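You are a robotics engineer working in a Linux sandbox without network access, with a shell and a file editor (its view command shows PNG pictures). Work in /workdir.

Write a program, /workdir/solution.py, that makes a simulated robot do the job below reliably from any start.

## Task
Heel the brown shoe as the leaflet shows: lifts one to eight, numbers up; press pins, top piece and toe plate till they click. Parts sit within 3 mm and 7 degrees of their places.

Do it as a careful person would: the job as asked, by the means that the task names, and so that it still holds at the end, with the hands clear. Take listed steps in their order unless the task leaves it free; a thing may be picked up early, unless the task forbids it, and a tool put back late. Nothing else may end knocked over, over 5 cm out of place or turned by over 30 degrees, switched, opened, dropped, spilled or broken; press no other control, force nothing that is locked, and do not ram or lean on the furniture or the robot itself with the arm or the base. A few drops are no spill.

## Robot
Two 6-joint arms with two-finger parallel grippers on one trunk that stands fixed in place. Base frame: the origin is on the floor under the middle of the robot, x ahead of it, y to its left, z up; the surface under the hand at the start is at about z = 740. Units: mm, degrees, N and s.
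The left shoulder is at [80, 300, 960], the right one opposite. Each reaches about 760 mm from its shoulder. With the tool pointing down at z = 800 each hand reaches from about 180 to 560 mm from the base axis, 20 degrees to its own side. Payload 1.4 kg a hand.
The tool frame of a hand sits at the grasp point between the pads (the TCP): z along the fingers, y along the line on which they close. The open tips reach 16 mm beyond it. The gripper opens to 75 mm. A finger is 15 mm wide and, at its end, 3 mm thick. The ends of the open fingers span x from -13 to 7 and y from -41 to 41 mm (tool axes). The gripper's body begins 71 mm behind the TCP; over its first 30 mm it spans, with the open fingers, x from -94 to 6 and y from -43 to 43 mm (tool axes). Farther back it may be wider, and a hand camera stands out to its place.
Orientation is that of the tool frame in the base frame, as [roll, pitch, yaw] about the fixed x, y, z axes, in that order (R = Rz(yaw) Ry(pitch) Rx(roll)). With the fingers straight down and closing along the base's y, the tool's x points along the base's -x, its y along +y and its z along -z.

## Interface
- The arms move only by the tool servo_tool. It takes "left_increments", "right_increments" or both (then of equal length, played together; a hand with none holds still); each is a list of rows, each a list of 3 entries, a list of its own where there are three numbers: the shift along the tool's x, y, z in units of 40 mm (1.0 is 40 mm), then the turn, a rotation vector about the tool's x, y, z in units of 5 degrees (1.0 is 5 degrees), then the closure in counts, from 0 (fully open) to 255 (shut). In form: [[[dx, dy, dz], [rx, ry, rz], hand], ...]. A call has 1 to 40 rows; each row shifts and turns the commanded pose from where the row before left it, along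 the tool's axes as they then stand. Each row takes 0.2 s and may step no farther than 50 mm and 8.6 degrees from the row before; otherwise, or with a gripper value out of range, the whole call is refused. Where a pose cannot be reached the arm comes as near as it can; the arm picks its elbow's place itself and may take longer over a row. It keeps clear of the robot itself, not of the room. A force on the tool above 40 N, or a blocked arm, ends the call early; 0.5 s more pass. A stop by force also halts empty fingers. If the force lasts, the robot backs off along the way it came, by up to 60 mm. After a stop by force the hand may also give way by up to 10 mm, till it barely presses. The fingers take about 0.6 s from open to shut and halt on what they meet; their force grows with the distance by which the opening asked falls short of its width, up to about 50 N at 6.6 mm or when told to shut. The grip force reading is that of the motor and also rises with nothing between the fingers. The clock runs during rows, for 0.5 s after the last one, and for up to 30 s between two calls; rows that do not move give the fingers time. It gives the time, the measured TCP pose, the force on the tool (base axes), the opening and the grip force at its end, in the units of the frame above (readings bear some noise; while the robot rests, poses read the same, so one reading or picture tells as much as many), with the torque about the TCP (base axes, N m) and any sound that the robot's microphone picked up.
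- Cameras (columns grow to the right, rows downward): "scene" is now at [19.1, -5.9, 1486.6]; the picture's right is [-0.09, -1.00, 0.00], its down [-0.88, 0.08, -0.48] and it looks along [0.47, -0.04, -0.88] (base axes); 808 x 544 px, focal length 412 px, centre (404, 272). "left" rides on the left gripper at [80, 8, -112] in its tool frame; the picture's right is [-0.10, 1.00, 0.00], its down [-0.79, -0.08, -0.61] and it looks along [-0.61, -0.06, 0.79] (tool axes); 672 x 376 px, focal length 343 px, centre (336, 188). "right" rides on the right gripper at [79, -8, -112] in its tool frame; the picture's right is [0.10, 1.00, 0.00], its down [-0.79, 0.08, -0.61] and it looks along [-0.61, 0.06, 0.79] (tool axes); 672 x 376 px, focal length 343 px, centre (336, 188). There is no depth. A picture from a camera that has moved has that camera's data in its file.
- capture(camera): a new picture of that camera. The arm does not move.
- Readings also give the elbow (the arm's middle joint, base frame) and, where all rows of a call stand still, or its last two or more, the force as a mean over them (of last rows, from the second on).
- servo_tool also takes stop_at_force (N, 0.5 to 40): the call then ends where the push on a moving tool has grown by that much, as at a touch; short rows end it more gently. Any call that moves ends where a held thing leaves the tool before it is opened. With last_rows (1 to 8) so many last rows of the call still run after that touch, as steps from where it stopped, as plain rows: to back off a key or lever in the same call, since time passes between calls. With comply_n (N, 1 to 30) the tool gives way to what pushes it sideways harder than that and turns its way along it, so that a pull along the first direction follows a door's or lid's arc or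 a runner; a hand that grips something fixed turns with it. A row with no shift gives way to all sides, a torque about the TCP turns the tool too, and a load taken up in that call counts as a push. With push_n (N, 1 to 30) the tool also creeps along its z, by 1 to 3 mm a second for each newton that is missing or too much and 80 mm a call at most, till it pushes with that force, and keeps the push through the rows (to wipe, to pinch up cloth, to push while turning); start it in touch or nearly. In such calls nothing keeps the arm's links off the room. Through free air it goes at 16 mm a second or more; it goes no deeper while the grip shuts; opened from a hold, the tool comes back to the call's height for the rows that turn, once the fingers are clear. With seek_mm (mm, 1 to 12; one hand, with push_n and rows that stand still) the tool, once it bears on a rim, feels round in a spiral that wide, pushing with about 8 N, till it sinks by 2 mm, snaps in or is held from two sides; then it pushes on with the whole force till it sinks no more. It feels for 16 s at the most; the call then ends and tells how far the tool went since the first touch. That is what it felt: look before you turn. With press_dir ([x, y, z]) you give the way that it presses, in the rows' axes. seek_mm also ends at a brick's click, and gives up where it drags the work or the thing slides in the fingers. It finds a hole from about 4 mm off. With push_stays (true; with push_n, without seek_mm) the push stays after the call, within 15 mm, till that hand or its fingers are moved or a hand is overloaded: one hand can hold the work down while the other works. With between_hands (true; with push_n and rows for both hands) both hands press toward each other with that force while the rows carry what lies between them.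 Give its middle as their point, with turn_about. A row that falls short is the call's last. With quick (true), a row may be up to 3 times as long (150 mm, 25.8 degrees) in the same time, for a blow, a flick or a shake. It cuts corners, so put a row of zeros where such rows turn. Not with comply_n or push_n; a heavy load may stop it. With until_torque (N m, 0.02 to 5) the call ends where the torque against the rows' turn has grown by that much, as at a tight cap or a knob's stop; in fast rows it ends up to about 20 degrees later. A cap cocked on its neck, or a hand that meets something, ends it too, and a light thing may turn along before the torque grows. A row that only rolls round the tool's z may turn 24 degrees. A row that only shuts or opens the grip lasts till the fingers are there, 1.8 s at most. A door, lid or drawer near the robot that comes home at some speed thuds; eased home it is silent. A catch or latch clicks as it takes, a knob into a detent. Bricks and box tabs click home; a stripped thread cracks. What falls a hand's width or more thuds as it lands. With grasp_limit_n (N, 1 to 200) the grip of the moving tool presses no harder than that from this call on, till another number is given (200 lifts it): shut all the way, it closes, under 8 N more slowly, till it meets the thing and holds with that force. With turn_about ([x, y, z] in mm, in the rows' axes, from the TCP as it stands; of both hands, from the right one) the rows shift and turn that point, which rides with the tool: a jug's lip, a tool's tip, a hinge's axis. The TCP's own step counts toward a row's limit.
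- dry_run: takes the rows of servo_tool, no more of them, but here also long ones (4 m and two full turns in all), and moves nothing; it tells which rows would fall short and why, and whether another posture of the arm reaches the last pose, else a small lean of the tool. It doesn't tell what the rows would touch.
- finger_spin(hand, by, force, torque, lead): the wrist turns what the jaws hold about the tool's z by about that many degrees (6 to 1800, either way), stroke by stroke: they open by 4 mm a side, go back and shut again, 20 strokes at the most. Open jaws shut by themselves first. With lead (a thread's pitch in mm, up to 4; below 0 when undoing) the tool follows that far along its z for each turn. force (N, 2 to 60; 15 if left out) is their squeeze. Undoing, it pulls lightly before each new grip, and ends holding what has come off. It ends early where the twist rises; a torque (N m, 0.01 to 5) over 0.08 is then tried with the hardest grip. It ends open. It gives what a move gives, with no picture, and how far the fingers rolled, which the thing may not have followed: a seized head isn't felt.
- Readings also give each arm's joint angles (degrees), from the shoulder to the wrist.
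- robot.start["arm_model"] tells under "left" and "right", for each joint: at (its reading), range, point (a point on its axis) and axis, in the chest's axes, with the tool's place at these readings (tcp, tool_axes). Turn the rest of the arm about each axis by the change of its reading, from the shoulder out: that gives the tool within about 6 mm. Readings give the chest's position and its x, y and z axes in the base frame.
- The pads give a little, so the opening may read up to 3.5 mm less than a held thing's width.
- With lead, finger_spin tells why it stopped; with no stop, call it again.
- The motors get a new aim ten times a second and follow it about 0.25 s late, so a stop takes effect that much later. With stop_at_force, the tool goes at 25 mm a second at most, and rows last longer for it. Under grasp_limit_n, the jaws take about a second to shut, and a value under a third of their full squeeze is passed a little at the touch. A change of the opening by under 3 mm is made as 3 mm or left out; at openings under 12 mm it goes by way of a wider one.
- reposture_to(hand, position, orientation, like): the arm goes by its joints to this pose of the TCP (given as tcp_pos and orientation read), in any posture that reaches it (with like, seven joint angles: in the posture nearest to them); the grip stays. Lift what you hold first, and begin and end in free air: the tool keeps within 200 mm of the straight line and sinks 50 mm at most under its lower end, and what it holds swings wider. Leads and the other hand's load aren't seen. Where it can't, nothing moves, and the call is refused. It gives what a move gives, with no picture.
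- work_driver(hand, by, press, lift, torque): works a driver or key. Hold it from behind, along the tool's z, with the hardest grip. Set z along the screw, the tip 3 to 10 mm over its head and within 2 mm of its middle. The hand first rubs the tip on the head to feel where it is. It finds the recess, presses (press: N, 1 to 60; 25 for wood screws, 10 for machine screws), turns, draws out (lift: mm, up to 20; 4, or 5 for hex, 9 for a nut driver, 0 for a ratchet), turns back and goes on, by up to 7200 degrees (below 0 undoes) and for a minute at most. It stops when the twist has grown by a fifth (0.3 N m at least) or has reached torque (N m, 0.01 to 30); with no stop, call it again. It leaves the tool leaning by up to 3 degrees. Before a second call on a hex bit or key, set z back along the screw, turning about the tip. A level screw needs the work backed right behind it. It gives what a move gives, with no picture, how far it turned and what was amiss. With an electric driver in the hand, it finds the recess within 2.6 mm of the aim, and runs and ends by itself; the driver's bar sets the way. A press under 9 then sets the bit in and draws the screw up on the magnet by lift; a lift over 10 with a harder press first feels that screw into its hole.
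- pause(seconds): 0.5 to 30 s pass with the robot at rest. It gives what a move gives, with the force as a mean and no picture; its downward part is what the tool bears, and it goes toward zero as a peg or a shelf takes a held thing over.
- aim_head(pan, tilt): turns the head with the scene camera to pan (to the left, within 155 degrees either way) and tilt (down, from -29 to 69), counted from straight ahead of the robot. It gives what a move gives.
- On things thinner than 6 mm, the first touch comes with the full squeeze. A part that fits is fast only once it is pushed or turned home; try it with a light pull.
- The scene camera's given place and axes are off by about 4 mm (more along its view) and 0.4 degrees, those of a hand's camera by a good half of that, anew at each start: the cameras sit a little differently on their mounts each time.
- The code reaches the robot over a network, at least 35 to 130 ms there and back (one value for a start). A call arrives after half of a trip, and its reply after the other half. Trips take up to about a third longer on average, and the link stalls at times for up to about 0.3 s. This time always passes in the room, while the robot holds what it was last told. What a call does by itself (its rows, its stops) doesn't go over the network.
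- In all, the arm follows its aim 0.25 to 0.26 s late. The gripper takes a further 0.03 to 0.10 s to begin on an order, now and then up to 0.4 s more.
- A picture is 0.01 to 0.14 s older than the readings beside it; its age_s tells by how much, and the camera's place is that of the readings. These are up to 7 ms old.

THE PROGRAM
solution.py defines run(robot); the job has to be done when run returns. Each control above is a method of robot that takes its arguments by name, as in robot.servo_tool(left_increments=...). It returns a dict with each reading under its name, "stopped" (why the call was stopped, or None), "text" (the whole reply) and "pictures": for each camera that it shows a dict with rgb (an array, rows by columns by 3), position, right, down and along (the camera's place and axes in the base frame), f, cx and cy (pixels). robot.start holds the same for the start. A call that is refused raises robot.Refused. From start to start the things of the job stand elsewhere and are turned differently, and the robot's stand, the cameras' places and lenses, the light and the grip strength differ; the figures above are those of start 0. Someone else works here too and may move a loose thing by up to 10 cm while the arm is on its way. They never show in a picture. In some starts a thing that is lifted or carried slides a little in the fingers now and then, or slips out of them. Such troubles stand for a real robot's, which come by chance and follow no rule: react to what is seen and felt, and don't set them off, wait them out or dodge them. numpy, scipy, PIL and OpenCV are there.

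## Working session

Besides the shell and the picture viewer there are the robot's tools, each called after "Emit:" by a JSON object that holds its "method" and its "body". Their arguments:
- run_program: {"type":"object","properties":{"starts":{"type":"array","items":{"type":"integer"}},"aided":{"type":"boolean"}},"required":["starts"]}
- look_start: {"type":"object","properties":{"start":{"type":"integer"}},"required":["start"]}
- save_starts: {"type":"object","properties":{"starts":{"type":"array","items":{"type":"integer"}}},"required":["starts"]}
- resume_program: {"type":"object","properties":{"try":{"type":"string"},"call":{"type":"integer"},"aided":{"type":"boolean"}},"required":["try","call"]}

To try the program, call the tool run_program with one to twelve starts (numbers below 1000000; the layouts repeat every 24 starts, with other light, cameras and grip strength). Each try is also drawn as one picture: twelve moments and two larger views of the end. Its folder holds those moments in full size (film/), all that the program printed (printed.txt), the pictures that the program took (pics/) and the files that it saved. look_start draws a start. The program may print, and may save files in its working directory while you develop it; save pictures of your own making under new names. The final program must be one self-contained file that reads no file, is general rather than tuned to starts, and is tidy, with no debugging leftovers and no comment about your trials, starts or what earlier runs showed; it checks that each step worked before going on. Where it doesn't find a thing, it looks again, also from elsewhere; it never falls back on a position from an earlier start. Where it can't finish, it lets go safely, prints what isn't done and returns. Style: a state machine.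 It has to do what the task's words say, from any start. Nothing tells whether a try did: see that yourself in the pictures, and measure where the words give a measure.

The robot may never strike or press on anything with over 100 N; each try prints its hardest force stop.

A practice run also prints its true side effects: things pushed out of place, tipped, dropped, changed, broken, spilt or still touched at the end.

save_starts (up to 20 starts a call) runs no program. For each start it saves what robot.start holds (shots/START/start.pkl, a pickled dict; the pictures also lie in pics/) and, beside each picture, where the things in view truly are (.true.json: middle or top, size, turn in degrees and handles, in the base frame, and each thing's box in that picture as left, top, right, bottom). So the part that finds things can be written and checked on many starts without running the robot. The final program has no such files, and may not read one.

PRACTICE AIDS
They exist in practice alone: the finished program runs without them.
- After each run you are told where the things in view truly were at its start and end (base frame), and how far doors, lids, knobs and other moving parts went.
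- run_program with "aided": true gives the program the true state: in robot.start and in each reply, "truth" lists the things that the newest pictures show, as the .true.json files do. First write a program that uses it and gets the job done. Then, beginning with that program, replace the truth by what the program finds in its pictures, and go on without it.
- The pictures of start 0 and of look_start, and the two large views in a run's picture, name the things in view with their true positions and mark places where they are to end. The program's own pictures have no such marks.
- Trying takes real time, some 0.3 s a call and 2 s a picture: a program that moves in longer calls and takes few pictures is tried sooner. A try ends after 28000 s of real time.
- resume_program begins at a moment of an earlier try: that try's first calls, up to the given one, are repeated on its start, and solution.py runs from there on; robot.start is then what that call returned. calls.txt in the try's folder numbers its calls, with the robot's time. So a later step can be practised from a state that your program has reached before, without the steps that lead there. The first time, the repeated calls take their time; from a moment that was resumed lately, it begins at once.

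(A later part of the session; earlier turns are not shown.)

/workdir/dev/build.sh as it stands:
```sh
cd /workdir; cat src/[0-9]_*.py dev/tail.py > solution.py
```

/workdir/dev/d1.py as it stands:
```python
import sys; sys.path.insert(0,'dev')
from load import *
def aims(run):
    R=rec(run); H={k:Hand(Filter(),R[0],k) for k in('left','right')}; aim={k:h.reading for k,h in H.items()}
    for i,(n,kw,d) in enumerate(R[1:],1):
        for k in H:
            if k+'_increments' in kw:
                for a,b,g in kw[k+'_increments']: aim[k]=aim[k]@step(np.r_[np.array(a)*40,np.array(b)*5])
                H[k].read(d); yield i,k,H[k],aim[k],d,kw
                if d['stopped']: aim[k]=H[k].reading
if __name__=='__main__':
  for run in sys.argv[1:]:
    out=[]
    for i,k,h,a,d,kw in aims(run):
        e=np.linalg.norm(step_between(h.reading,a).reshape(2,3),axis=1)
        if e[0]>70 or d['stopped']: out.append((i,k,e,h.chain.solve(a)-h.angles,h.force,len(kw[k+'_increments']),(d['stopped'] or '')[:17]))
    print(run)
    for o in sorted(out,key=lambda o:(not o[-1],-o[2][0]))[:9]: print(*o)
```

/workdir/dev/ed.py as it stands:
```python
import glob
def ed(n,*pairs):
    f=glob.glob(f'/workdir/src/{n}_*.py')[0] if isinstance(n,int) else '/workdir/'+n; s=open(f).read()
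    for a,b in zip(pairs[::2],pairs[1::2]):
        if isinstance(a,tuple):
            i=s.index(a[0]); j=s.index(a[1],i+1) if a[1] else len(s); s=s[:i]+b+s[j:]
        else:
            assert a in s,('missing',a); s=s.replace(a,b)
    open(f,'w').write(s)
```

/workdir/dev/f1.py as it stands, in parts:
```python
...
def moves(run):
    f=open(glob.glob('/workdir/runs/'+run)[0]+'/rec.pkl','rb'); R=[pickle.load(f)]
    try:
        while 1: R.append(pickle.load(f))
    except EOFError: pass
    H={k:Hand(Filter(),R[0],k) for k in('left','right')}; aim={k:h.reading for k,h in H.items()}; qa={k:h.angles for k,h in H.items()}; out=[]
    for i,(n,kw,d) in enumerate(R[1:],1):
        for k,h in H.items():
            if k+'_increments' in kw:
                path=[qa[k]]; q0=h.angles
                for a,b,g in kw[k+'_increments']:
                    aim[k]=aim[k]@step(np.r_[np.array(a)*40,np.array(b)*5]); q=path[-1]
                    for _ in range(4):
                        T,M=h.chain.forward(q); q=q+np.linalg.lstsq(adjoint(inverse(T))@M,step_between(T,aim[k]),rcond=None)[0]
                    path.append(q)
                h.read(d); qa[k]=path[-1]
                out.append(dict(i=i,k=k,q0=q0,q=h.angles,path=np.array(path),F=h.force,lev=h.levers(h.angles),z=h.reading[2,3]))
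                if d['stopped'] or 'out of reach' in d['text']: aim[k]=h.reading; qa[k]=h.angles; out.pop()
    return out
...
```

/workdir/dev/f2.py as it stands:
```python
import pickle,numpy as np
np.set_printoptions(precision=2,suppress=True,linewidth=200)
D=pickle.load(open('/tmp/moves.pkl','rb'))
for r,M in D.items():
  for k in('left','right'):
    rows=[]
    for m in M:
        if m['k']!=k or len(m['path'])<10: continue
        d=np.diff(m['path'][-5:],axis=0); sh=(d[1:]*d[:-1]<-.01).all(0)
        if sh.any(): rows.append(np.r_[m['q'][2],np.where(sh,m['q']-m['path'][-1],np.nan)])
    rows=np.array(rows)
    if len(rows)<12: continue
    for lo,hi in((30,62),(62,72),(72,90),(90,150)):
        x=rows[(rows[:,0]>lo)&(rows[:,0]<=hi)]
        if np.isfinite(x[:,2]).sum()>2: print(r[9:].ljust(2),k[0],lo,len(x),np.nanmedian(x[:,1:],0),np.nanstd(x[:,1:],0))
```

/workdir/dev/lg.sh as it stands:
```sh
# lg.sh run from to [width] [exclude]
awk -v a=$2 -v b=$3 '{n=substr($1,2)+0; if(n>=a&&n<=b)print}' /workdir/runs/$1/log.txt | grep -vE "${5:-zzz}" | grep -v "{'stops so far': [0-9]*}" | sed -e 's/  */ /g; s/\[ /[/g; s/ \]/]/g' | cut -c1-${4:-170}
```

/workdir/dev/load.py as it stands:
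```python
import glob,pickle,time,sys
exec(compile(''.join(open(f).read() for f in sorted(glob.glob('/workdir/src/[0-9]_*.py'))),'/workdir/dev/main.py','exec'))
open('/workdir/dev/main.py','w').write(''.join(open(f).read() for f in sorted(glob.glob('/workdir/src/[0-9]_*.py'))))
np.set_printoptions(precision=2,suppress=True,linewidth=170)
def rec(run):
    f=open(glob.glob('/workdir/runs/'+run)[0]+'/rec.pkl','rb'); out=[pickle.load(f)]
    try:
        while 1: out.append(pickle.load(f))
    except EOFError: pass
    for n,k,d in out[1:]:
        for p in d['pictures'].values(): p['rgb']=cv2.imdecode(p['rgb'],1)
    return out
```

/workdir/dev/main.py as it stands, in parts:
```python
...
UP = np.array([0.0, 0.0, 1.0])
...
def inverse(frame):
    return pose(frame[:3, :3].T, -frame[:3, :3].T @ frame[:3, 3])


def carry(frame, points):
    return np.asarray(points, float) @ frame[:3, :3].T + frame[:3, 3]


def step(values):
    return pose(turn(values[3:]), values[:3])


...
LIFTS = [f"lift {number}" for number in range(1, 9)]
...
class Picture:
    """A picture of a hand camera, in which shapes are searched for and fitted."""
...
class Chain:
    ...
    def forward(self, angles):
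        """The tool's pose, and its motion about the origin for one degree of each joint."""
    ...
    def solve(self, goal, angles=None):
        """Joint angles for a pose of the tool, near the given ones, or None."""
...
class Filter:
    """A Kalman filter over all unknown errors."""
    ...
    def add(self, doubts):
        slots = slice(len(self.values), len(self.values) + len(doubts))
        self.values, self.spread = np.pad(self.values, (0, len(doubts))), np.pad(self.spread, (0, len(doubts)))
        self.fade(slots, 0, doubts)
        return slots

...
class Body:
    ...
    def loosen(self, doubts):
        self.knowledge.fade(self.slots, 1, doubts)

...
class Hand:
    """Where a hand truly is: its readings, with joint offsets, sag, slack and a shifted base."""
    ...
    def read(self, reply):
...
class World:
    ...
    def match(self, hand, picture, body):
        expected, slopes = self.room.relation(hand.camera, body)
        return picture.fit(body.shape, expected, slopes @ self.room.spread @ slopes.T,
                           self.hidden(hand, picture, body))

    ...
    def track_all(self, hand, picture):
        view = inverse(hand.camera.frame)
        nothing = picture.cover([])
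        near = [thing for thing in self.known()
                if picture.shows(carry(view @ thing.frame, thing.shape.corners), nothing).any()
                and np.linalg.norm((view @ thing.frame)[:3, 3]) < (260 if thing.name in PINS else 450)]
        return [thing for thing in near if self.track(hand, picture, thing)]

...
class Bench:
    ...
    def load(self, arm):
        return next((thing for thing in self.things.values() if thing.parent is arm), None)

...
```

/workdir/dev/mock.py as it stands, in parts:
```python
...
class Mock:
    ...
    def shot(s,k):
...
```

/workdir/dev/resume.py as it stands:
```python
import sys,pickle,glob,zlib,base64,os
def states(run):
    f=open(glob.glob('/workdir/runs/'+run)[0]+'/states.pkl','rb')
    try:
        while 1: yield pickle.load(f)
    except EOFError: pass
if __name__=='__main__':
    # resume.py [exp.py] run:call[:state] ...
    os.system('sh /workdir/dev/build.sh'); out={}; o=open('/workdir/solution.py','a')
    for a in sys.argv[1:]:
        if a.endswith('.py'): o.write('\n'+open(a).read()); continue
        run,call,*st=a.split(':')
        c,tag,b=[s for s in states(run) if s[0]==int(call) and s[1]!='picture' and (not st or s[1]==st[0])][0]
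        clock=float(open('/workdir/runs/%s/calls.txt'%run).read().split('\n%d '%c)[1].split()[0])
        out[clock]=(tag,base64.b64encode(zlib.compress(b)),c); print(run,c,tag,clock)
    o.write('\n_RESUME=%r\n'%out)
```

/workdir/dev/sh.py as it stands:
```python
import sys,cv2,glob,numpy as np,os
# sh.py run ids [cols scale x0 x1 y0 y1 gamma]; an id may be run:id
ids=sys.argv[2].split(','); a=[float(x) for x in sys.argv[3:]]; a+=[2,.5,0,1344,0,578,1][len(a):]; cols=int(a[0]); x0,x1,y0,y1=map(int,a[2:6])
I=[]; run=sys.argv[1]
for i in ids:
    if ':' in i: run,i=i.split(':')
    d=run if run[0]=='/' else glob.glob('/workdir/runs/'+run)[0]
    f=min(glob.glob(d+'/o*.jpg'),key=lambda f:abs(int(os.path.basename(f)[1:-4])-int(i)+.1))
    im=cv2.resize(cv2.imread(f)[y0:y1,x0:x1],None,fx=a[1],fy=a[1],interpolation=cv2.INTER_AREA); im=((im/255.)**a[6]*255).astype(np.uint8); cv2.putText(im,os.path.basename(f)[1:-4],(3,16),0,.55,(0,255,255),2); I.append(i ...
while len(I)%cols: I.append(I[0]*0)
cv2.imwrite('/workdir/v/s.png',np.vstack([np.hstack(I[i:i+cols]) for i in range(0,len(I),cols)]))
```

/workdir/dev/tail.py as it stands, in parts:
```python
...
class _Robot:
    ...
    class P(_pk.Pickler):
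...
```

```bash
cd /workdir; cat > dev/f3.py <<'E'
import sys; sys.path.insert(0,'dev')
from load import *
D=pickle.load(open('/tmp/moves.pkl','rb'))
def go(qd,qo,noise,show=False):
  E=[];X=[]
  for r,M in D.items():
   S=pickle.load(open('runs/%s/rec.pkl'%r,'rb'))
   for k in('left','right'):
    h=Hand(Filter(),S,k); x=np.zeros(9); x[1]=.25; P=np.diag(np.square([.1,.2,.2,.15,.1,.1,1,1,1.5])); up=[];dn=[]
    for m in M:
        if m['k']!=k or (r[-2:] in('t1','11') and m['i']>87): continue
        H=np.c_[np.eye(6),np.linalg.inv(h.chain.forward(m['q'])[1])[:,:3]]; e=m['q']-m['path'][-1]-H@x
        if len(m['path'])==4 and abs(e[3])<.9 and abs(m['q'][1]-m['q0'][1])>.2 and abs(m['path'][-1]-m['path'][-2])[2]<.01: (dn if m['q'][1]>m['q0'][1] else up).append(e[1])
        if len(m['path'])<10: continue
        d=np.diff(m['path'][-5:],axis=0); sh=(d[1:]*d[:-1]<-.01).all(0)
        if not sh.any(): continue
        P+=np.diag(np.square([qd]*6+[qo]*3)); E.append(np.where(sh,e,np.nan)); X.append(m['q']-m['q0'])
        H=H[sh]; K=P@H.T@np.linalg.inv(H@P@H.T+np.diag(np.square(noise))[sh][:,sh]); x+=K@np.clip(e[sh],-.8,.8); P-=K@H@P
    if show and len(dn)>3: print(r,k,x.round(1),'down',np.percentile(dn,[20,50,80]).round(2),'up',np.round(np.percentile(up,[20,50,80]),2) if up else '')
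  E=np.array(E); X=np.array(X); print(qd,qo,np.nanstd(E,0),1.48*np.nanmedian(abs(E),0))
  if show:
    for j in range(5): print(j,[ '%.2f±%.2f'%(np.nanmean(E[(X[:,j]>a)&(X[:,j]<=b),j]),np.nanstd(E[(X[:,j]>a)&(X[:,j]<=b),j])) for a,b in((-99,-2),(-2,-.5),(-.5,.5),(.5,2),(2,99))])
n=[.1,.25,.3,.2,.12,.12]
go(.02,.15,n);go(.03,.3,n,True);go(.06,.5,n)
E
python dev/f3.py 2>/dev/null| sed -e 's/  */ /g; s/\[ /[/g; s/ \]/]/g'
```

```text
0.02 0.15 [0.1 0.22 0.34 0.26 0.11 0.11] [0.09 0.21 0.3 0.25 0.11 0.11]
014_start1 left [0.1 0.2 0.1 0.1 0.1 -0.1 0.1 -0.1 -0.5] down [-1.87 -1.48 -1.4] up 
014_start2 left [0.1 0.1 0.4 0.2 0.4 -0.1 -3. 1.6 1.8] down [-2.05 -1.26 -1.1] up [0.6 0.8 0.93]
014_start3 left [0.2 0.2 0.3 -0.2 -0.2 0.1 -0.7 1.8 -4.6] down [-1.44 -1.14 -0.85] up [0.85 1.16 1.29]
014_start3 right [0.1 0.2 0.1 0. 0.1 -0.1 0.5 0.5 -1.1] down [-1.21 -1.11 -1.04] up 
014_start4 left [0.3 -0.1 0.3 -0.1 -0.2 -0.1 -0.5 1.7 -2.] down [-1.78 -1.13 -1.03] up [1.07 1.25 1.42]
014_start6 left [-0.1 0.1 0.5 -0.2 0.1 -0.1 3.3 -3.4 0.9] down [-1.47 -1.12 -0.87] up [0.85 1.07 1.21]
014_start6 right [-0. 0.1 0.1 -0.1 -0.1 -0. -1.9 -1.7 -0.8] down [-1.41 -1.04 -0.9] up 
014_start10 left [-0.1 0.2 0.2 0. -0.2 -0.1 0.4 -0.8 -0.5] down [-1.63 -1.21 -0.64] up 
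014_start10 right [-0.1 0.1 0.2 0. 0. 0. 0.4 -1. 1.8] down [-1.48 -1.19 -1.01] up [0.19 0.31 0.36]
014_start11 left [0.1 0.1 0.2 0.1 -0. 0. -0. -0.2 -0.4] down [-1.88 -1.73 -1.31] up 
014_start19 right [0. -0.1 0.2 0.1 0.2 -0.1 1.4 2.4 -1.6] down [-1.49 -1.28 -0.84] up [0.79 0.86 0.92]
0.03 0.3 [0.1 0.23 0.35 0.26 0.11 0.11] [0.1 0.24 0.32 0.26 0.11 0.11]
0 ['0.05±0.11', '0.01±0.10', '-0.00±0.08', '0.05±0.05', '-0.03±0.10']
1 ['-0.06±0.22', '0.07±0.24', '0.05±0.33', '-0.02±0.25', '-0.01±0.21']
2 ['0.04±0.42', '-0.10±0.35', '0.06±0.31', '0.02±0.31', '0.04±0.34']
3 ['0.00±0.26', '-0.08±0.28', '0.02±0.23', '0.08±0.25', '-0.03±0.30']
4 ['0.06±0.11', '-0.00±0.12', '-0.00±0.11', '-0.00±0.12', '-0.02±0.11']
0.06 0.5 [0.11 0.23 0.37 0.28 0.12 0.11] [0.11 0.25 0.33 0.28 0.12 0.11]
```

```bash
cd /workdir; cat > dev/f4.py <<'E'
import sys; sys.path.insert(0,'dev')
from load import *
D=pickle.load(open('/tmp/moves.pkl','rb'))
def load(run):
    f=open('/workdir/runs/'+run+'/rec.pkl','rb'); R=[pickle.load(f)]
    try:
        while 1: R.append(pickle.load(f))
    except EOFError: return R
def rp(T,n=1): T=T.copy(); T[:3,3]=T[:3,3].round(n); return T
V={'plain':lambda A,a,b:A@step(np.r_[a*40,b*5]),
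 'r3':lambda A,a,b:A@step(np.r_[a.round(3)*40,b.round(3)*5]),
 'r2':lambda A,a,b:A@step(np.r_[a.round(2)*40,b.round(2)*5]),
 'pos.1':lambda A,a,b:rp(A@step(np.r_[a*40,b*5])),
 'mm.1':lambda A,a,b:A@step(np.r_[(a*40).round(1),b*5])}
for r,k in (('014_start6','left'),('014_start4','left'),('014_start2','left')):
    R=load(r); h=Hand(Filter(),R[0],k); use=set()
    for m in D[r]:
        if m['k']==k and len(m['path'])>=10:
            d=np.diff(m['path'][-5:],axis=0); sh=(d[1:]*d[:-1]<-.01).all(0)
            if sh[2]: use.add(m['i'])
    for name,f in V.items():
        h.read(R[0]); A=h.reading; E=[]
        for i,(n,kw,d) in enumerate(R[1:],1):
            for a,b,g in kw.get(k+'_increments',[]): A=f(A,np.array(a),np.array(b))
            if i in use:
                h.read(d); q=h.chain.solve(A,h.angles)
                if q is not None: E.append((h.angles-q)[2])
        print(r,name,'%.2f %.2f %.2f'%(np.mean(E),np.std(E),np.std(np.diff(E))))
print(R[30][2]['text'])
E
python dev/f4.py
```

```text
014_start6 plain -0.75 0.84 0.50
014_start6 r3 -0.85 0.86 0.50
014_start6 r2 -5.20 2.68 1.08
014_start6 pos.1 -0.03 0.53 0.48
014_start6 mm.1 0.10 0.37 0.47
014_start4 plain 1.21 0.67 0.43
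014_start4 r3 1.19 0.69 0.44
014_start4 r2 1.58 1.44 0.58
014_start4 pos.1 1.16 0.66 0.40
014_start4 mm.1 0.58 0.40 0.41
014_start2 plain 1.07 0.41 0.35
014_start2 r3 1.31 0.59 0.35
014_start2 r2 10.07 8.78 1.75
014_start2 pos.1 0.42 0.72 0.36
014_start2 mm.1 0.09 0.54 0.35
taken
```

```bash
cd /workdir; python - <<'E'
import sys; sys.path.insert(0,'dev')
from ed import ed
ed('dev/f4.py',("V={","for r,k in"),"""def base(A,a,b):
    B=A@step(np.r_[a*40,b*5]); B[:3,3]=A[:3,3]+(B-A)[:3,3].round(1); return B
V={'mm.1':lambda A,a,b:A@step(np.r_[(a*40).round(1),b*5]),
'mm.1 d.01':lambda A,a,b:A@step(np.r_[(a*40).round(1),(b*5).round(2)]),
'mm.1 d.1':lambda A,a,b:A@step(np.r_[(a*40).round(1),(b*5).round(1)]),
'mm.1 b3':lambda A,a,b:A@step(np.r_[(a*40).round(1),b.round(3)*5]),
'd.01':lambda A,a,b:A@step(np.r_[(a*40),(b*5).round(2)]),
'd.1':lambda A,a,b:A@step(np.r_[(a*40),(b*5).round(1)]),
'mm.01 d.01':lambda A,a,b:A@step(np.r_[(a*40).round(2),(b*5).round(2)]),
'base':base,'call':lambda A,a,b:A@step(np.r_[(a*40),b*5]),}
""","            if i in use:","            if name=='call' and k+'_increments' in kw: A=rp(A)\n            if i in use:",
"('014_start2','left'))","('014_start2','left'),('014_start3','left'),('014_start19','right'))",
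"print(r,name,'%.2f %.2f %.2f'%(np.mean(E),np.std(E),np.std(np.diff(E))))","print(name,'%.2f %.2f'%(np.mean(E),np.std(E)),end=' | ')\n    print()")
E
python dev/f4.py
```

```text
mm.1 0.10 0.37 | mm.1 d.01 0.20 0.33 | mm.1 d.1 -1.04 2.70 | mm.1 b3 -0.00 0.40 | d.01 -0.66 0.74 | d.1 -1.84 3.07 | mm.01 d.01 -0.65 0.75 | base -0.03 0.53 | call -0.87 0.86 | 
mm.1 0.58 0.40 | mm.1 d.01 0.27 0.31 | mm.1 d.1 -3.34 4.11 | mm.1 b3 0.50 0.36 | d.01 0.90 0.55 | d.1 -2.77 4.05 | mm.01 d.01 0.86 0.55 | base 1.16 0.66 | call 1.11 0.63 | 
mm.1 0.09 0.54 | mm.1 d.01 0.50 0.25 | mm.1 d.1 -8.78 6.91 | mm.1 b3 0.24 0.48 | d.01 1.50 0.72 | d.1 -7.95 6.45 | mm.01 d.01 1.57 0.75 | base 0.42 0.72 | call 0.81 0.36 | 
mm.1 0.47 0.43 | mm.1 d.01 0.24 0.33 | mm.1 d.1 -4.43 3.98 | mm.1 b3 0.57 0.47 | d.01 0.46 0.63 | d.1 -4.28 3.70 | mm.01 d.01 0.45 0.62 | base 0.37 0.61 | call 0.75 0.82 | 
mm.1 0.16 0.30 | mm.1 d.01 0.04 0.28 | mm.1 d.1 -2.40 2.47 | mm.1 b3 0.22 0.34 | d.01 -0.43 0.40 | d.1 -2.84 2.66 | mm.01 d.01 -0.41 0.40 | base -0.01 0.49 | call -0.41 0.41 | 
taken
```

```bash
cd /workdir; sed -i 's/step(np.r_\[np.array(a)\*40,np.array(b)\*5\])/step(np.r_[(np.array(a)*40).round(1),(np.array(b)*5).round(2)])/' dev/f1.py dev/d1.py; python dev/f1.py 014_start{1,2,3,4,6,10,11,19}; python dev/f2.py 2>/dev/null | sed -e 's/  */ /g; s/\[ /[/g; s/ \]/]/g'; python dev/f3.py 2>/dev/null| sed -e 's/  */ /g; s/\[ /[/g; s/ \]/]/g' | sed 's/014_start//; s/\(left\|right\) \[[^]]*\]/\1/'
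```

```text
1 l 72 7 [0.12 0.04 0.08 0.08 0.04 -0.02] [0.08 0.11 0.24 0.18 0.06 0.09]
1 l 90 9 [0.01 0.3 0.02 -0.04 0.04 -0.06] [0.06 0.08 0.15 0.07 0.07 0.08]
2 l 30 161 [0.03 0.06 0.49 -0.14 -0.06 -0.01] [0.05 0.17 0.25 0.2 0.11 0.09]
2 l 90 9 [-0.02 -0.04 0.32 -0.07 -0.02 -0.02] [0.03 0.02 0.14 0.13 0.12 0.08]
3 l 30 124 [-0.01 0.18 0.25 0.04 -0.11 -0.05] [0.06 0.25 0.35 0.28 0.1 0.08]
3 l 90 29 [-0.01 0.07 0.24 -0.06 -0.1 -0.05] [0.06 0.16 0.22 0.19 0.12 0.11]
3 r 90 15 [0. 0.07 0.19 -0. 0.06 -0.01] [0.04 0.12 0.12 0.19 0.08 0.12]
4 l 30 72 [0.07 0.16 0.37 0.01 -0.09 -0.03] [0.04 0.24 0.34 0.24 0.12 0.09]
4 l 72 6 [0.02 0.05 0.09 0.08 -0.07 -0.03] [0.04 0.08 0.16 0.17 0.12 0.08]
4 l 90 17 [0.07 0.02 0.19 0.01 0.03 -0.06] [0.05 0.09 0.21 0.2 0.11 0.08]
6 l 30 16 [0.02 0.28 0.11 0.09 0.06 0.01] [0.07 0.11 0.44 0.28 0.1 0.1]
6 l 62 71 [0.03 0.26 0.24 -0.04 0. -0.05] [0.08 0.12 0.31 0.23 0.09 0.1]
6 l 90 25 [0. 0.18 0.15 -0.18 0.02 -0.06] [0.09 0.12 0.21 0.18 0.1 0.13]
6 r 90 24 [0.05 0.08 0.17 0.01 -0.02 -0.06] [0.1 0.13 0.25 0.17 0.1 0.11]
10 l 30 13 [-0.14 0.08 0.41 -0.01 -0.2 -0.04] [0.03 0.08 0.32 0.23 0.1 0.1]
10 l 90 15 [0.02 0.1 0.15 0.01 -0.13 -0.08] [0.11 0.12 0.17 0.2 0.1 0.08]
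10 r 30 20 [-0.01 0.28 0.17 -0.07 0.01 -0.02] [0.08 0.1 0.17 0.14 0.07 0.1]
10 r 90 17 [0.08 -0.02 0.16 0. 0.01 -0.02] [0.1 0.09 0.19 0.21 0.07 0.13]
11 l 72 16 [0.07 0.13 0.12 0.05 0.01 0.03] [0.06 0.11 0.09 0.18 0.09 0.07]
19 l 30 8 [0.02 0.03 -0. 0.16 0. -0.17] [0.05 0.24 0.45 0.4 0.09 0.14]
19 r 30 55 [-0.06 0.24 -0. 0.2 -0.12 0.] [0.07 0.21 0.36 0.25 0.11 0.09]
19 r 90 41 [-0.02 0.16 0.04 0.15 -0.08 -0.] [0.07 0.06 0.11 0.16 0.13 0.09]
0.02 0.15 [0.09 0.2 0.32 0.24 0.11 0.1] [0.07 0.22 0.29 0.25 0.11 0.1]
2 left down [-1.84 -1.19 -0.89] up [0.61 0.66 0.91]
3 left down [-1.44 -1.06 -0.91] up [0.75 0.97 1.18]
3 right down [-1.13 -1.11 -1.04] up 
4 left down [-1.34 -1.08 -0.98] up [0.75 1.22 1.24]
6 left down [-1.31 -1.17 -0.84] up [0.81 1.02 1.2]
6 right down [-1.31 -0.98 -0.86] up 
10 left down [-1.36 -1.16 -0.68] up 
10 right down [-1.77 -1.3 -0.99] up 
19 right down [-1.44 -1.2 -0.82] up 
0.03 0.3 [0.09 0.21 0.34 0.26 0.11 0.1] [0.09 0.22 0.3 0.25 0.11 0.1]
0 ['0.05±0.10', '0.00±0.10', '-0.00±0.07', '0.05±0.07', '-0.03±0.09']
1 ['-0.06±0.20', '0.04±0.20', '0.05±0.34', '-0.02±0.24', '-0.02±0.20']
2 ['0.02±0.39', '-0.10±0.35', '0.05±0.30', '0.03±0.30', '0.04±0.33']
3 ['0.01±0.25', '-0.08±0.26', '0.03±0.23', '0.08±0.25', '-0.01±0.28']
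4 ['0.06±0.11', '0.00±0.12', '-0.01±0.11', '-0.01±0.12', '-0.03±0.11']
0.06 0.5 [0.1 0.22 0.36 0.27 0.12 0.11] [0.11 0.24 0.32 0.27 0.11 0.1]
```

```bash
cd /workdir; python - <<'E'
import cv2,numpy as np,glob
a=cv2.imread('shots/11/pics/000_scene.png'); f=sorted(glob.glob('runs/014_start11/film/*.png')); b=cv2.imread(f[-2]); print(a.shape,b.shape)
b=cv2.resize(b,(int(b.shape[1]*544/b.shape[0]),544)); cv2.imwrite('v/s.png',cv2.resize(np.hstack([a,b]),None,fx=.85,fy=.85,interpolation=cv2.INTER_AREA))
E
grep -m1 "would meet" runs/014_start11/log.txt | cut -c1-400; sh dev/lg.sh 014_start11 92 97 200;  sh dev/lg.sh 014_start1 84 89 200
```

```text
(544, 808, 3) (400, 640, 3)
[96 151] !! servo_tool {'left hand out of reach, approached as far as the arm can': 'row 9 (row 9: the arm would meet the other arm; short by 17.0 mm and 2.0 degrees)'}
[92 144] == CHECK lift 1 
[94 147] look l shoe:0.97/0.46[-1.3 0.4 -0.6 0.1 0. -0.2] L1:0.92/0.73[-0.2 0.3 -0.4 0.7 0.7 0.2] L5:1.00/1.00 pin 1:0.78/1.00 pin 2:0.85/1.00
[94 147] sits lift 1 [-0.17 0.15 -0.56 0.69 0.71 0.17]
[94 147] == PICK lift 2 
[94 147] plan lift 2 left tilt 30 yaw 1 z 761.7 to shoe [54. 67. 50. 43. 112. 51.] [18. 23. 99. 26. 97. 16.]
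[96 151] !! servo_tool {'left hand out of reach, approached as far as the arm can': 'row 9 (row 9: the arm would meet the other arm; short by 17.0 mm and 2.0 degrees)'}
[96 151] XX pick lift 2 the arm was stopped
[96 151] == RECOVER lift 2 the arm was stopped
[84 130] == CHECK lift 1 
[86 132] look l shoe:1.00/0.46[-1.1 0.3 0. -0. 0.1 -0.2] L1:0.90/0.74[-0.6 -0.4 0. 0.7 0.4 -0.8] L5:1.00/1.00 pin 1:0.80/1.00 pin 2:0.87/1.00
[86 132] sits lift 1 [-0.44 -0.14 0.41 0.62 0.44 -0.84]
[86 132] == PICK lift 2 
[86 132] plan lift 2 left tilt 38 yaw 0 z 761.0 to shoe [63. 71. 43. 46. 123. 55.] [29. 16. 112. 18. 107. 21.]
[88 136] !! servo_tool {'left hand out of reach, approached as far as the arm can': 'row 9 (row 9: the arm would meet the other arm; short by 36.0 mm and 4.0 degrees)'}
[88 136] XX pick lift 2 the arm was stopped
[88 136] == RECOVER lift 2 the arm was stopped
```

View /workdir/v/s.png

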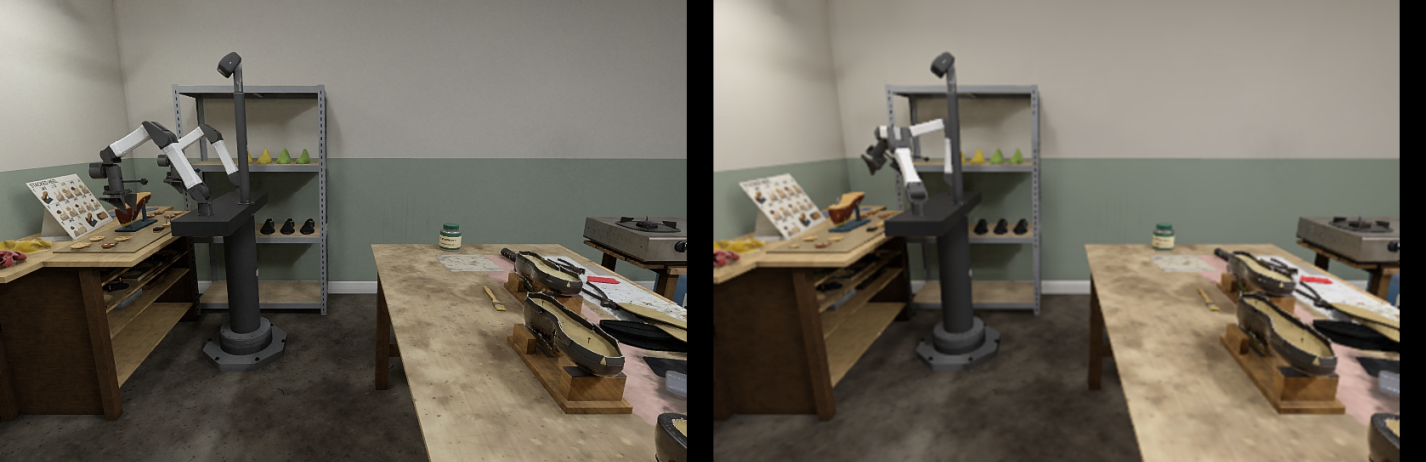

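```bash
cd /workdir; sh dev/lg.sh 014_start12 0 19 220 "settle|found lift|found to" | tail -9; python dev/sh.py 014_start12 19,014_start4:19 2 1.0 320 1020 0 450 0.8
```

```text
[12 17] look l shoe:0.78/0.13[3.3 -10. -0.5 0.1 -0.1 -0.9] ~block:0.35/0.29 ~L1:0.56/1.00 L3:1.00/0.37 L5:1.00/1.00
[14 19] look l shoe:0.96/0.24[10.6 3.6 -2.7 0.3 -0. 0.7] ~block:0.38/1.00 L3:0.95/1.00 ~top piece:0.41/1.00 ~toe plate:0.42/1.00
[16 21] look l ~shoe:0.47/0.80[-4.7 -1.2 -0.9 -0.3 0.4 -0.6] L5:1.00/0.85
[16 21] == PICK pin 1 
[16 21] plan pin 1 left tilt 22 yaw -50 z 749.1 to shoe [50. 37. 99. 23. 88. 2.] [28. 43. 61. 54. 88. 1.]
[19 26] look l ~block:0.45/0.37 L2:1.00/0.33 toe plate:0.96/0.68 ~pin 1:0.49/1.00[-1.2 0.6 -0.2 -0. 0.4 0.2] ~pin 2:0.51/1.00
[19 26] follow pin 1 False ['0.67/1.00 [-2.2 1.7 0.9 -3.4 -2.1 0.5]', '0.53/1.00 [-1.5 1.2 -0.5 -4.9 -3.9 0.2]']
[19 26] XX pick pin 1 the pin 1 is not where it was expected
[19 26] == RECOVER pin 1 the pin 1 is not where it was expected
```

View /workdir/v/s.png

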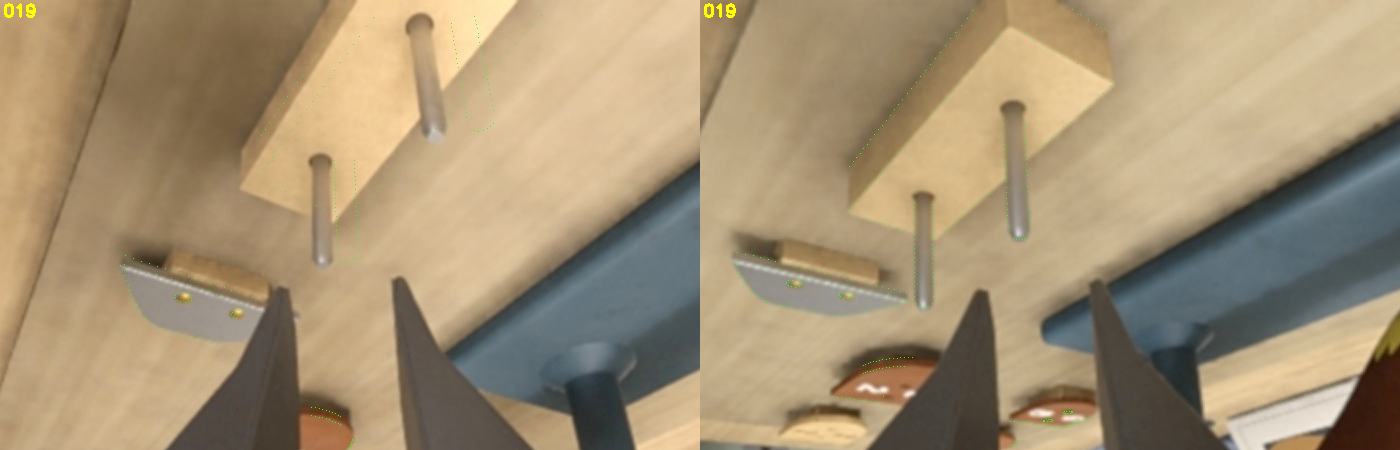

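```bash
cd /workdir; sh dev/lg.sh 014_start12 0 11 200 "settle|found lift"; sh dev/lg.sh 014_start12 20 34 200 "settle|found lift"; python dev/sh.py 014_start12 5,7,9,12,14,16 2 0.52
```

```text
[0 0] == SURVEY None 
[0 0] look l 
[1 3] look r 
[5 8] look r L2:0.98/0.50 L4:1.00/1.00 L8:0.93/1.00
[5 8] found shoe [499.51 72.83 871.82] 90.5
[7 11] look r ~shoe:1.00/0.08[-0.1 -1.3 1.1 -0.1 -0.1 -0.1] L2:0.97/1.00
[7 11] found top piece [347.71 89.39 759.91] 91.4
[7 11] found toe plate [345.6 -133.32 763.37] 92.0
[7 11] found block [345.21 -31.27 764.92] 90.6
[9 13] look r shoe:0.99/0.91[-0.9 -2.1 1.5 -0.1 -0.2 -0.3] L8:0.93/0.89
[21 29] swing 12.0 missing 0.3 [2.5 -2.1 -1.6]
[24 34] look r shoe:1.00/0.35[-0.2 1.2 -0.8 0.2 0. -0.] block:0.95/0.88 L2:0.94/1.00 top piece:1.00/1.00 toe plate:0.95/1.00
[26 35] look r block:0.92/0.74 top piece:1.00/1.00 toe plate:0.98/1.00
[28 37] look r shoe:0.99/0.63[-0.3 0.4 1.8 -0.2 -0.2 -0.1] L2:0.93/0.95 ~L3:0.40/1.00
[30 39] look r shoe:0.98/0.75[-0.5 0.9 0. -0.1 0.1 0.2] L2:1.00/0.60 L4:1.00/1.00 L8:0.93/1.00
[32 42] look r ~shoe:1.00/0.07[0. -0.2 0.4 -0. -0. -0.] block:0.98/0.88 L2:0.94/1.00 top piece:1.00/1.00 toe plate:0.92/1.00
[34 43] look r shoe:0.97/0.87[-0.8 -0.2 0.6 -0. -0.1 -0.1] L8:0.89/0.88
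```

View /workdir/v/s.png

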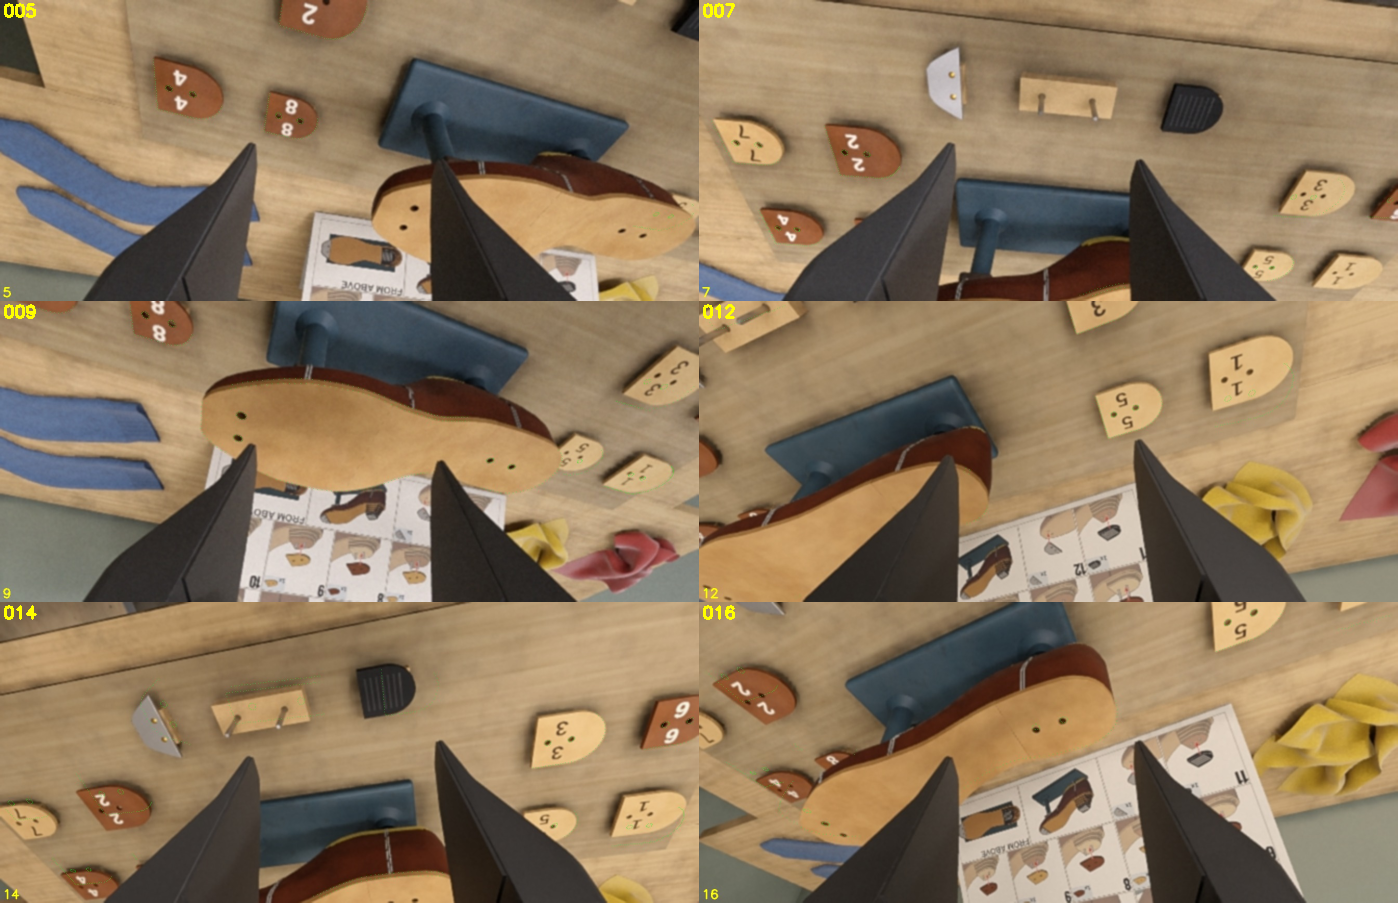

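```bash
cd /workdir; cat > dev/off.py <<'E'
"""offline: jobs and pictures of a run"""
import sys,io; sys.path.insert(0,'/workdir/dev')
import load
from load import *
from resume import states
def unpickle(data):
    class U(pickle.Unpickler):
        def persistent_load(s,i): return None if i=='robot' else i if isinstance(i,tuple) else getattr(load,i)
    return U(io.BytesIO(data)).load()
def pictures(run,want=lambda st,name:True):
    """call, state, job, arm, picture (job as before the picture)"""
    f=open('/workdir/runs/'+run+'/rec.pkl','rb'); R=[pickle.load(f)]
    try:
        while 1: R.append(pickle.load(f))
    except EOFError: pass
    st=None; c0=None
    for c,tag,b in states(run):
        if c0 is None: c0=c
        if tag!='picture': st=tag; continue
        job=unpickle(b)
        if not want(st,job.part.name if job.part else '') or c+1-c0>=len(R): continue
        n,kw,d=R[c+1-c0]; shot=dict(d['pictures'][kw['camera']]); shot['rgb']=cv2.imdecode(shot['rgb'],1); job.truth=d.get('truth'); job.shot=shot
        yield c+1,st,job,job.bench.arms[kw['camera']=='right'],Picture(shot)
E
cat > dev/g1.py <<'E'
from off import *
import re
for run in sys.argv[1:]:
    L={}
    for l in open('runs/%s/log.txt'%run):
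        m=re.match(r'\[(\d+) \d+\] (lined up|swing -)(.*)',l)
        if m: L[int(m[1]),m[2][0]]=[float(x) for x in re.findall(r'-?\d+\.\d*',m[3])]
    print('--',run); s=''
    for c,st,job,arm,pic in pictures(run,lambda st,n:st in('offer','check') and (n in LIFTS or n=='pin 2' and st=='check')):
        W=job.bench.world
        for p in job.bench.pins: p.loosen([0,0,0,2,2,0])
        if job.part.parent is arm: job.part.loosen([.15]*3+[.4]*3)
        seen=W.track_all(arm,pic); ms=[W.match(arm,pic,p) for p in job.bench.pins]
        if all(m and m.seen>.95 for m in ms):
            tops=[carry(inverse(W.shoe.frame)@p.frame,UP*51)-(x,0,40.5) for p,x in zip(job.bench.pins,(-11,11))]
            s+=' %s(%.1f,%.1f;%.1f,%.1f)'%(st[0],*tops[0][:2],*tops[1][:2])
        if (c,'l') in L:
            sw=next(L[k,'s'] for k in range(c,c+5) if (k,'s') in L); print(c,job.part.name[-1],s[-66:],'aim %.1f %.1f'%tuple(L[c,'l'][:2]),'IN' if sw[4]<job.plan.seat.entry-3.5 else 'no'); s=''
E
python dev/g1.py 014_start4 014_start10 014_start6 > /tmp/a.txt & python dev/g1.py 014_start19 014_start3 014_start2 > /tmp/b.txt; wait; cat /tmp/a.txt /tmp/b.txt
```

```text
-- 014_start4
-- 014_start19Traceback (most recent call last):
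  File "/workdir/dev/g1.py", line 9, in <module>
    for c,st,job,arm,pic in pictures(run,lambda st,n:st in('offer','check') and (n in LIFTS or n=='pin 2' and st=='check')):
                            ~~~~~~~~^^^^^^^^^^^^^^^^^^^^^^^^^^^^^^^^^^^^^^^^^^^^^^^^^^^^^^^^^^^^^^^^^^^^^^^^^^^^^^^^^^^^^^^
  File "/workdir/dev/off.py", line 22, in pictures
    n,kw,d=R[c+1-c0]; shot=dict(d['pictures'][kw['camera']]); shot['rgb']=cv2.imdecode(shot['rgb'],1); job.truth=d.get('truth'); job.shot=shot
                                              ~~^^^^^^^^^^
KeyError: 'camera'
Traceback (most recent call last):
  File "/workdir/dev/g1.py", line 9, in <module>
    for c,st,job,arm,pic in pictures(run,lambda st,n:st in('offer','check') and (n in LIFTS or n=='pin 2' and st=='check')):
                            ~~~~~~~~^^^^^^^^^^^^^^^^^^^^^^^^^^^^^^^^^^^^^^^^^^^^^^^^^^^^^^^^^^^^^^^^^^^^^^^^^^^^^^^^^^^^^^^
  File "/workdir/dev/off.py", line 22, in pictures
    n,kw,d=R[c+1-c0]; shot=dict(d['pictures'][kw['camera']]); shot['rgb']=cv2.imdecode(shot['rgb'],1); job.truth=d.get('truth'); job.shot=shot
                                              ~~^^^^^^^^^^
KeyError: 'camera'
```

```bash
cd /workdir; sed -i 's/c+1-c0/c-c0/g; s/yield c+1/yield c/' dev/off.py; python dev/g1.py 014_start4 014_start10 014_start6 > /tmp/a.txt & python dev/g1.py 014_start19 014_start3 014_start2 > /tmp/b.txt; wait; cat /tmp/a.txt /tmp/b.txt
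```

```text
-- 014_start4
93 1  aim 0.0 -0.1 IN
112 2  c(-0.3,-0.7;-0.1,-0.7) aim -0.9 1.9 no
148 2  o(-0.5,-0.5;-0.3,-0.7) aim -1.1 -0.2 IN
167 3  c(-0.3,0.1;-0.1,-0.2) o(-0.5,0.0;-0.3,0.2) aim 0.5 -0.1 IN
187 4  c(-0.4,-0.7;-0.2,-0.9) aim -1.1 1.2 no
212 4  o(-0.4,-0.1;-0.4,-1.1) aim 0.6 0.0 IN
236 5  c(0.2,0.4;0.1,0.0) o(0.0,1.1;0.0,0.2) aim 0.9 -0.8 no
246 5  o(-0.7,-0.6;-1.1,-1.1) aim -0.4 -0.4 no
263 5  o(-0.4,0.3;-1.1,-1.1) aim -0.4 0.6 no
279 5  o(-0.3,0.1;-1.0,-0.8) aim 0.0 -0.2 no
295 5  o(-0.4,-0.3;-1.2,-1.4) aim 0.8 -0.0 no
309 5  aim -0.8 -0.6 no
345 5 -1.1,-1.0;-0.9,-1.5) o(-1.1,-1.0;-0.9,-1.3) o(-1.1,-1.3;-0.9,-1.7) aim 0.6 0.4 no
357 5  o(-1.3,-0.9;-0.6,-0.9) aim 0.3 -0.3 no
384 5  o(-1.3,-1.7;-0.8,-1.7) aim -0.1 0.3 no
400 5  o(-1.1,-1.2;-0.7,-1.7) aim -0.6 0.7 no
-- 014_start10
90 1  c(0.2,-1.1;-0.1,-0.5) aim 0.1 0.2 IN
115 2  c(-0.0,0.1;0.1,-1.4) aim -0.2 0.4 IN
139 3  c(-0.2,1.5;-0.2,1.3) o(0.3,1.2;0.1,-0.1) aim -0.5 -0.2 IN
157 4  c(0.0,-0.5;-0.1,-1.4) aim 0.2 -0.0 IN
176 5  c(0.6,-1.8;1.2,0.0) o(1.4,0.9;1.2,-1.5) aim -0.7 -0.5 no
195 6  c(-1.2,-1.9;-0.6,-2.2) o(-0.2,0.1;-0.8,-1.8) aim -0.3 0.0 no
215 7  c(-1.1,-1.6;-0.5,-1.3) o(-1.0,-1.3;-0.8,-0.9) aim 0.3 0.2 no
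239 8  c(0.1,-0.3;1.2,-1.1) aim -0.6 0.7 no
-- 014_start6
86 1  c(0.3,-0.2;-0.1,-0.6) aim 0.1 0.2 no
106 2  c(-0.2,0.2;-0.1,0.4) aim -1.6 0.3 no
124 2  aim -0.6 0.1 IN
142 3  c(-1.0,-0.7;-0.5,1.3) aim 0.1 -0.2 IN
161 4  c(-0.4,0.8;-0.3,0.5) aim -1.0 0.5 no
182 4  aim 0.1 -0.1 IN
199 5  c(0.2,0.3;0.1,0.1) aim 0.1 0.3 IN
225 6  c(-0.1,0.9;-0.4,0.7) aim -0.6 -0.1 IN
242 7  c(-0.1,-1.1;0.3,0.1) aim -1.1 0.8 no
264 7  aim -0.1 -0.4 IN
287 8  c(0.3,0.4;0.2,0.4) aim -1.1 0.3 no
305 8  aim -0.1 -0.2 IN
-- 014_start19
89 1  aim -0.3 0.3 no
111 1  o(-0.1,-1.3;0.6,-0.8) aim 0.1 0.1 no
129 2  c(-0.1,-1.8;0.1,-1.7) o(0.0,-0.9;0.1,-0.8) aim 0.6 -0.2 no
147 3  c(0.5,-2.3;0.9,-2.2) aim 0.5 0.4 no
166 3  o(0.5,-1.4;0.7,-1.5) aim 0.5 -0.5 no
190 4  c(0.6,-1.2;0.9,-1.4) o(0.7,-0.7;0.9,-0.9) aim -0.0 -0.8 IN
211 5  c(1.2,-0.7;1.4,-0.1) aim 1.6 0.1 no
231 5  o(0.8,0.4;0.9,-0.1) aim -0.1 -0.1 IN
250 6  c(0.7,-1.4;0.9,-0.7) aim 1.2 1.5 no
281 6  o(0.4,-1.9;0.6,-0.6) aim 0.6 -0.7 IN
301 7  c(0.1,-1.0;0.5,-1.6) o(0.2,0.1;0.3,-0.4) aim 0.3 -0.1 IN
323 8  c(0.3,-1.5;0.7,-1.6) o(0.2,-1.1;0.5,-1.1) aim 0.7 -0.4 IN
-- 014_start3
103 1  c(0.3,-0.1;0.1,0.0) aim -0.8 -0.3 no
116 1  aim 0.6 0.1 no
135 1  aim 0.7 0.2 IN
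155 2  c(0.2,-0.1;0.8,-0.1) aim -2.2 2.0 no
175 2  aim 0.6 0.1 IN
192 3  c(0.4,-0.2;0.8,-0.4) o(0.1,-0.5;0.6,0.5) aim 0.1 0.4 IN
211 4  c(-0.0,-0.3;0.4,0.5) aim 0.6 0.7 no
235 4  o(0.1,0.6;0.4,0.6) aim -0.3 0.2 IN
252 5  c(-1.2,-0.5;-0.5,0.6) o(-0.4,1.6;-0.5,-0.3) aim -0.0 -0.3 IN
274 6  c(-0.6,0.6;-0.6,0.3) o(0.0,-0.3;-0.5,1.2) aim -0.8 -0.4 IN
292 7  c(-0.3,-0.2;-0.2,-0.5) aim -0.2 0.4 no
320 7  aim 0.5 0.2 IN
342 8  c(-0.3,0.0;-0.1,0.1) aim -1.3 0.8 no
361 8  aim 0.1 -0.0 IN
-- 014_start2
97 1  c(-0.3,-0.7;-0.2,-0.2) aim 0.4 -0.1 IN
115 2  c(0.3,1.0;0.1,-0.5) aim -0.5 0.9 no
143 2  aim -0.3 -0.2 no
213 2  aim -0.9 0.2 no
222 2  aim 0.3 -0.1 no
251 2  aim 0.5 -0.3 no
314 2  aim 0.2 0.4 no
331 2  aim 0.1 0.6 no
```

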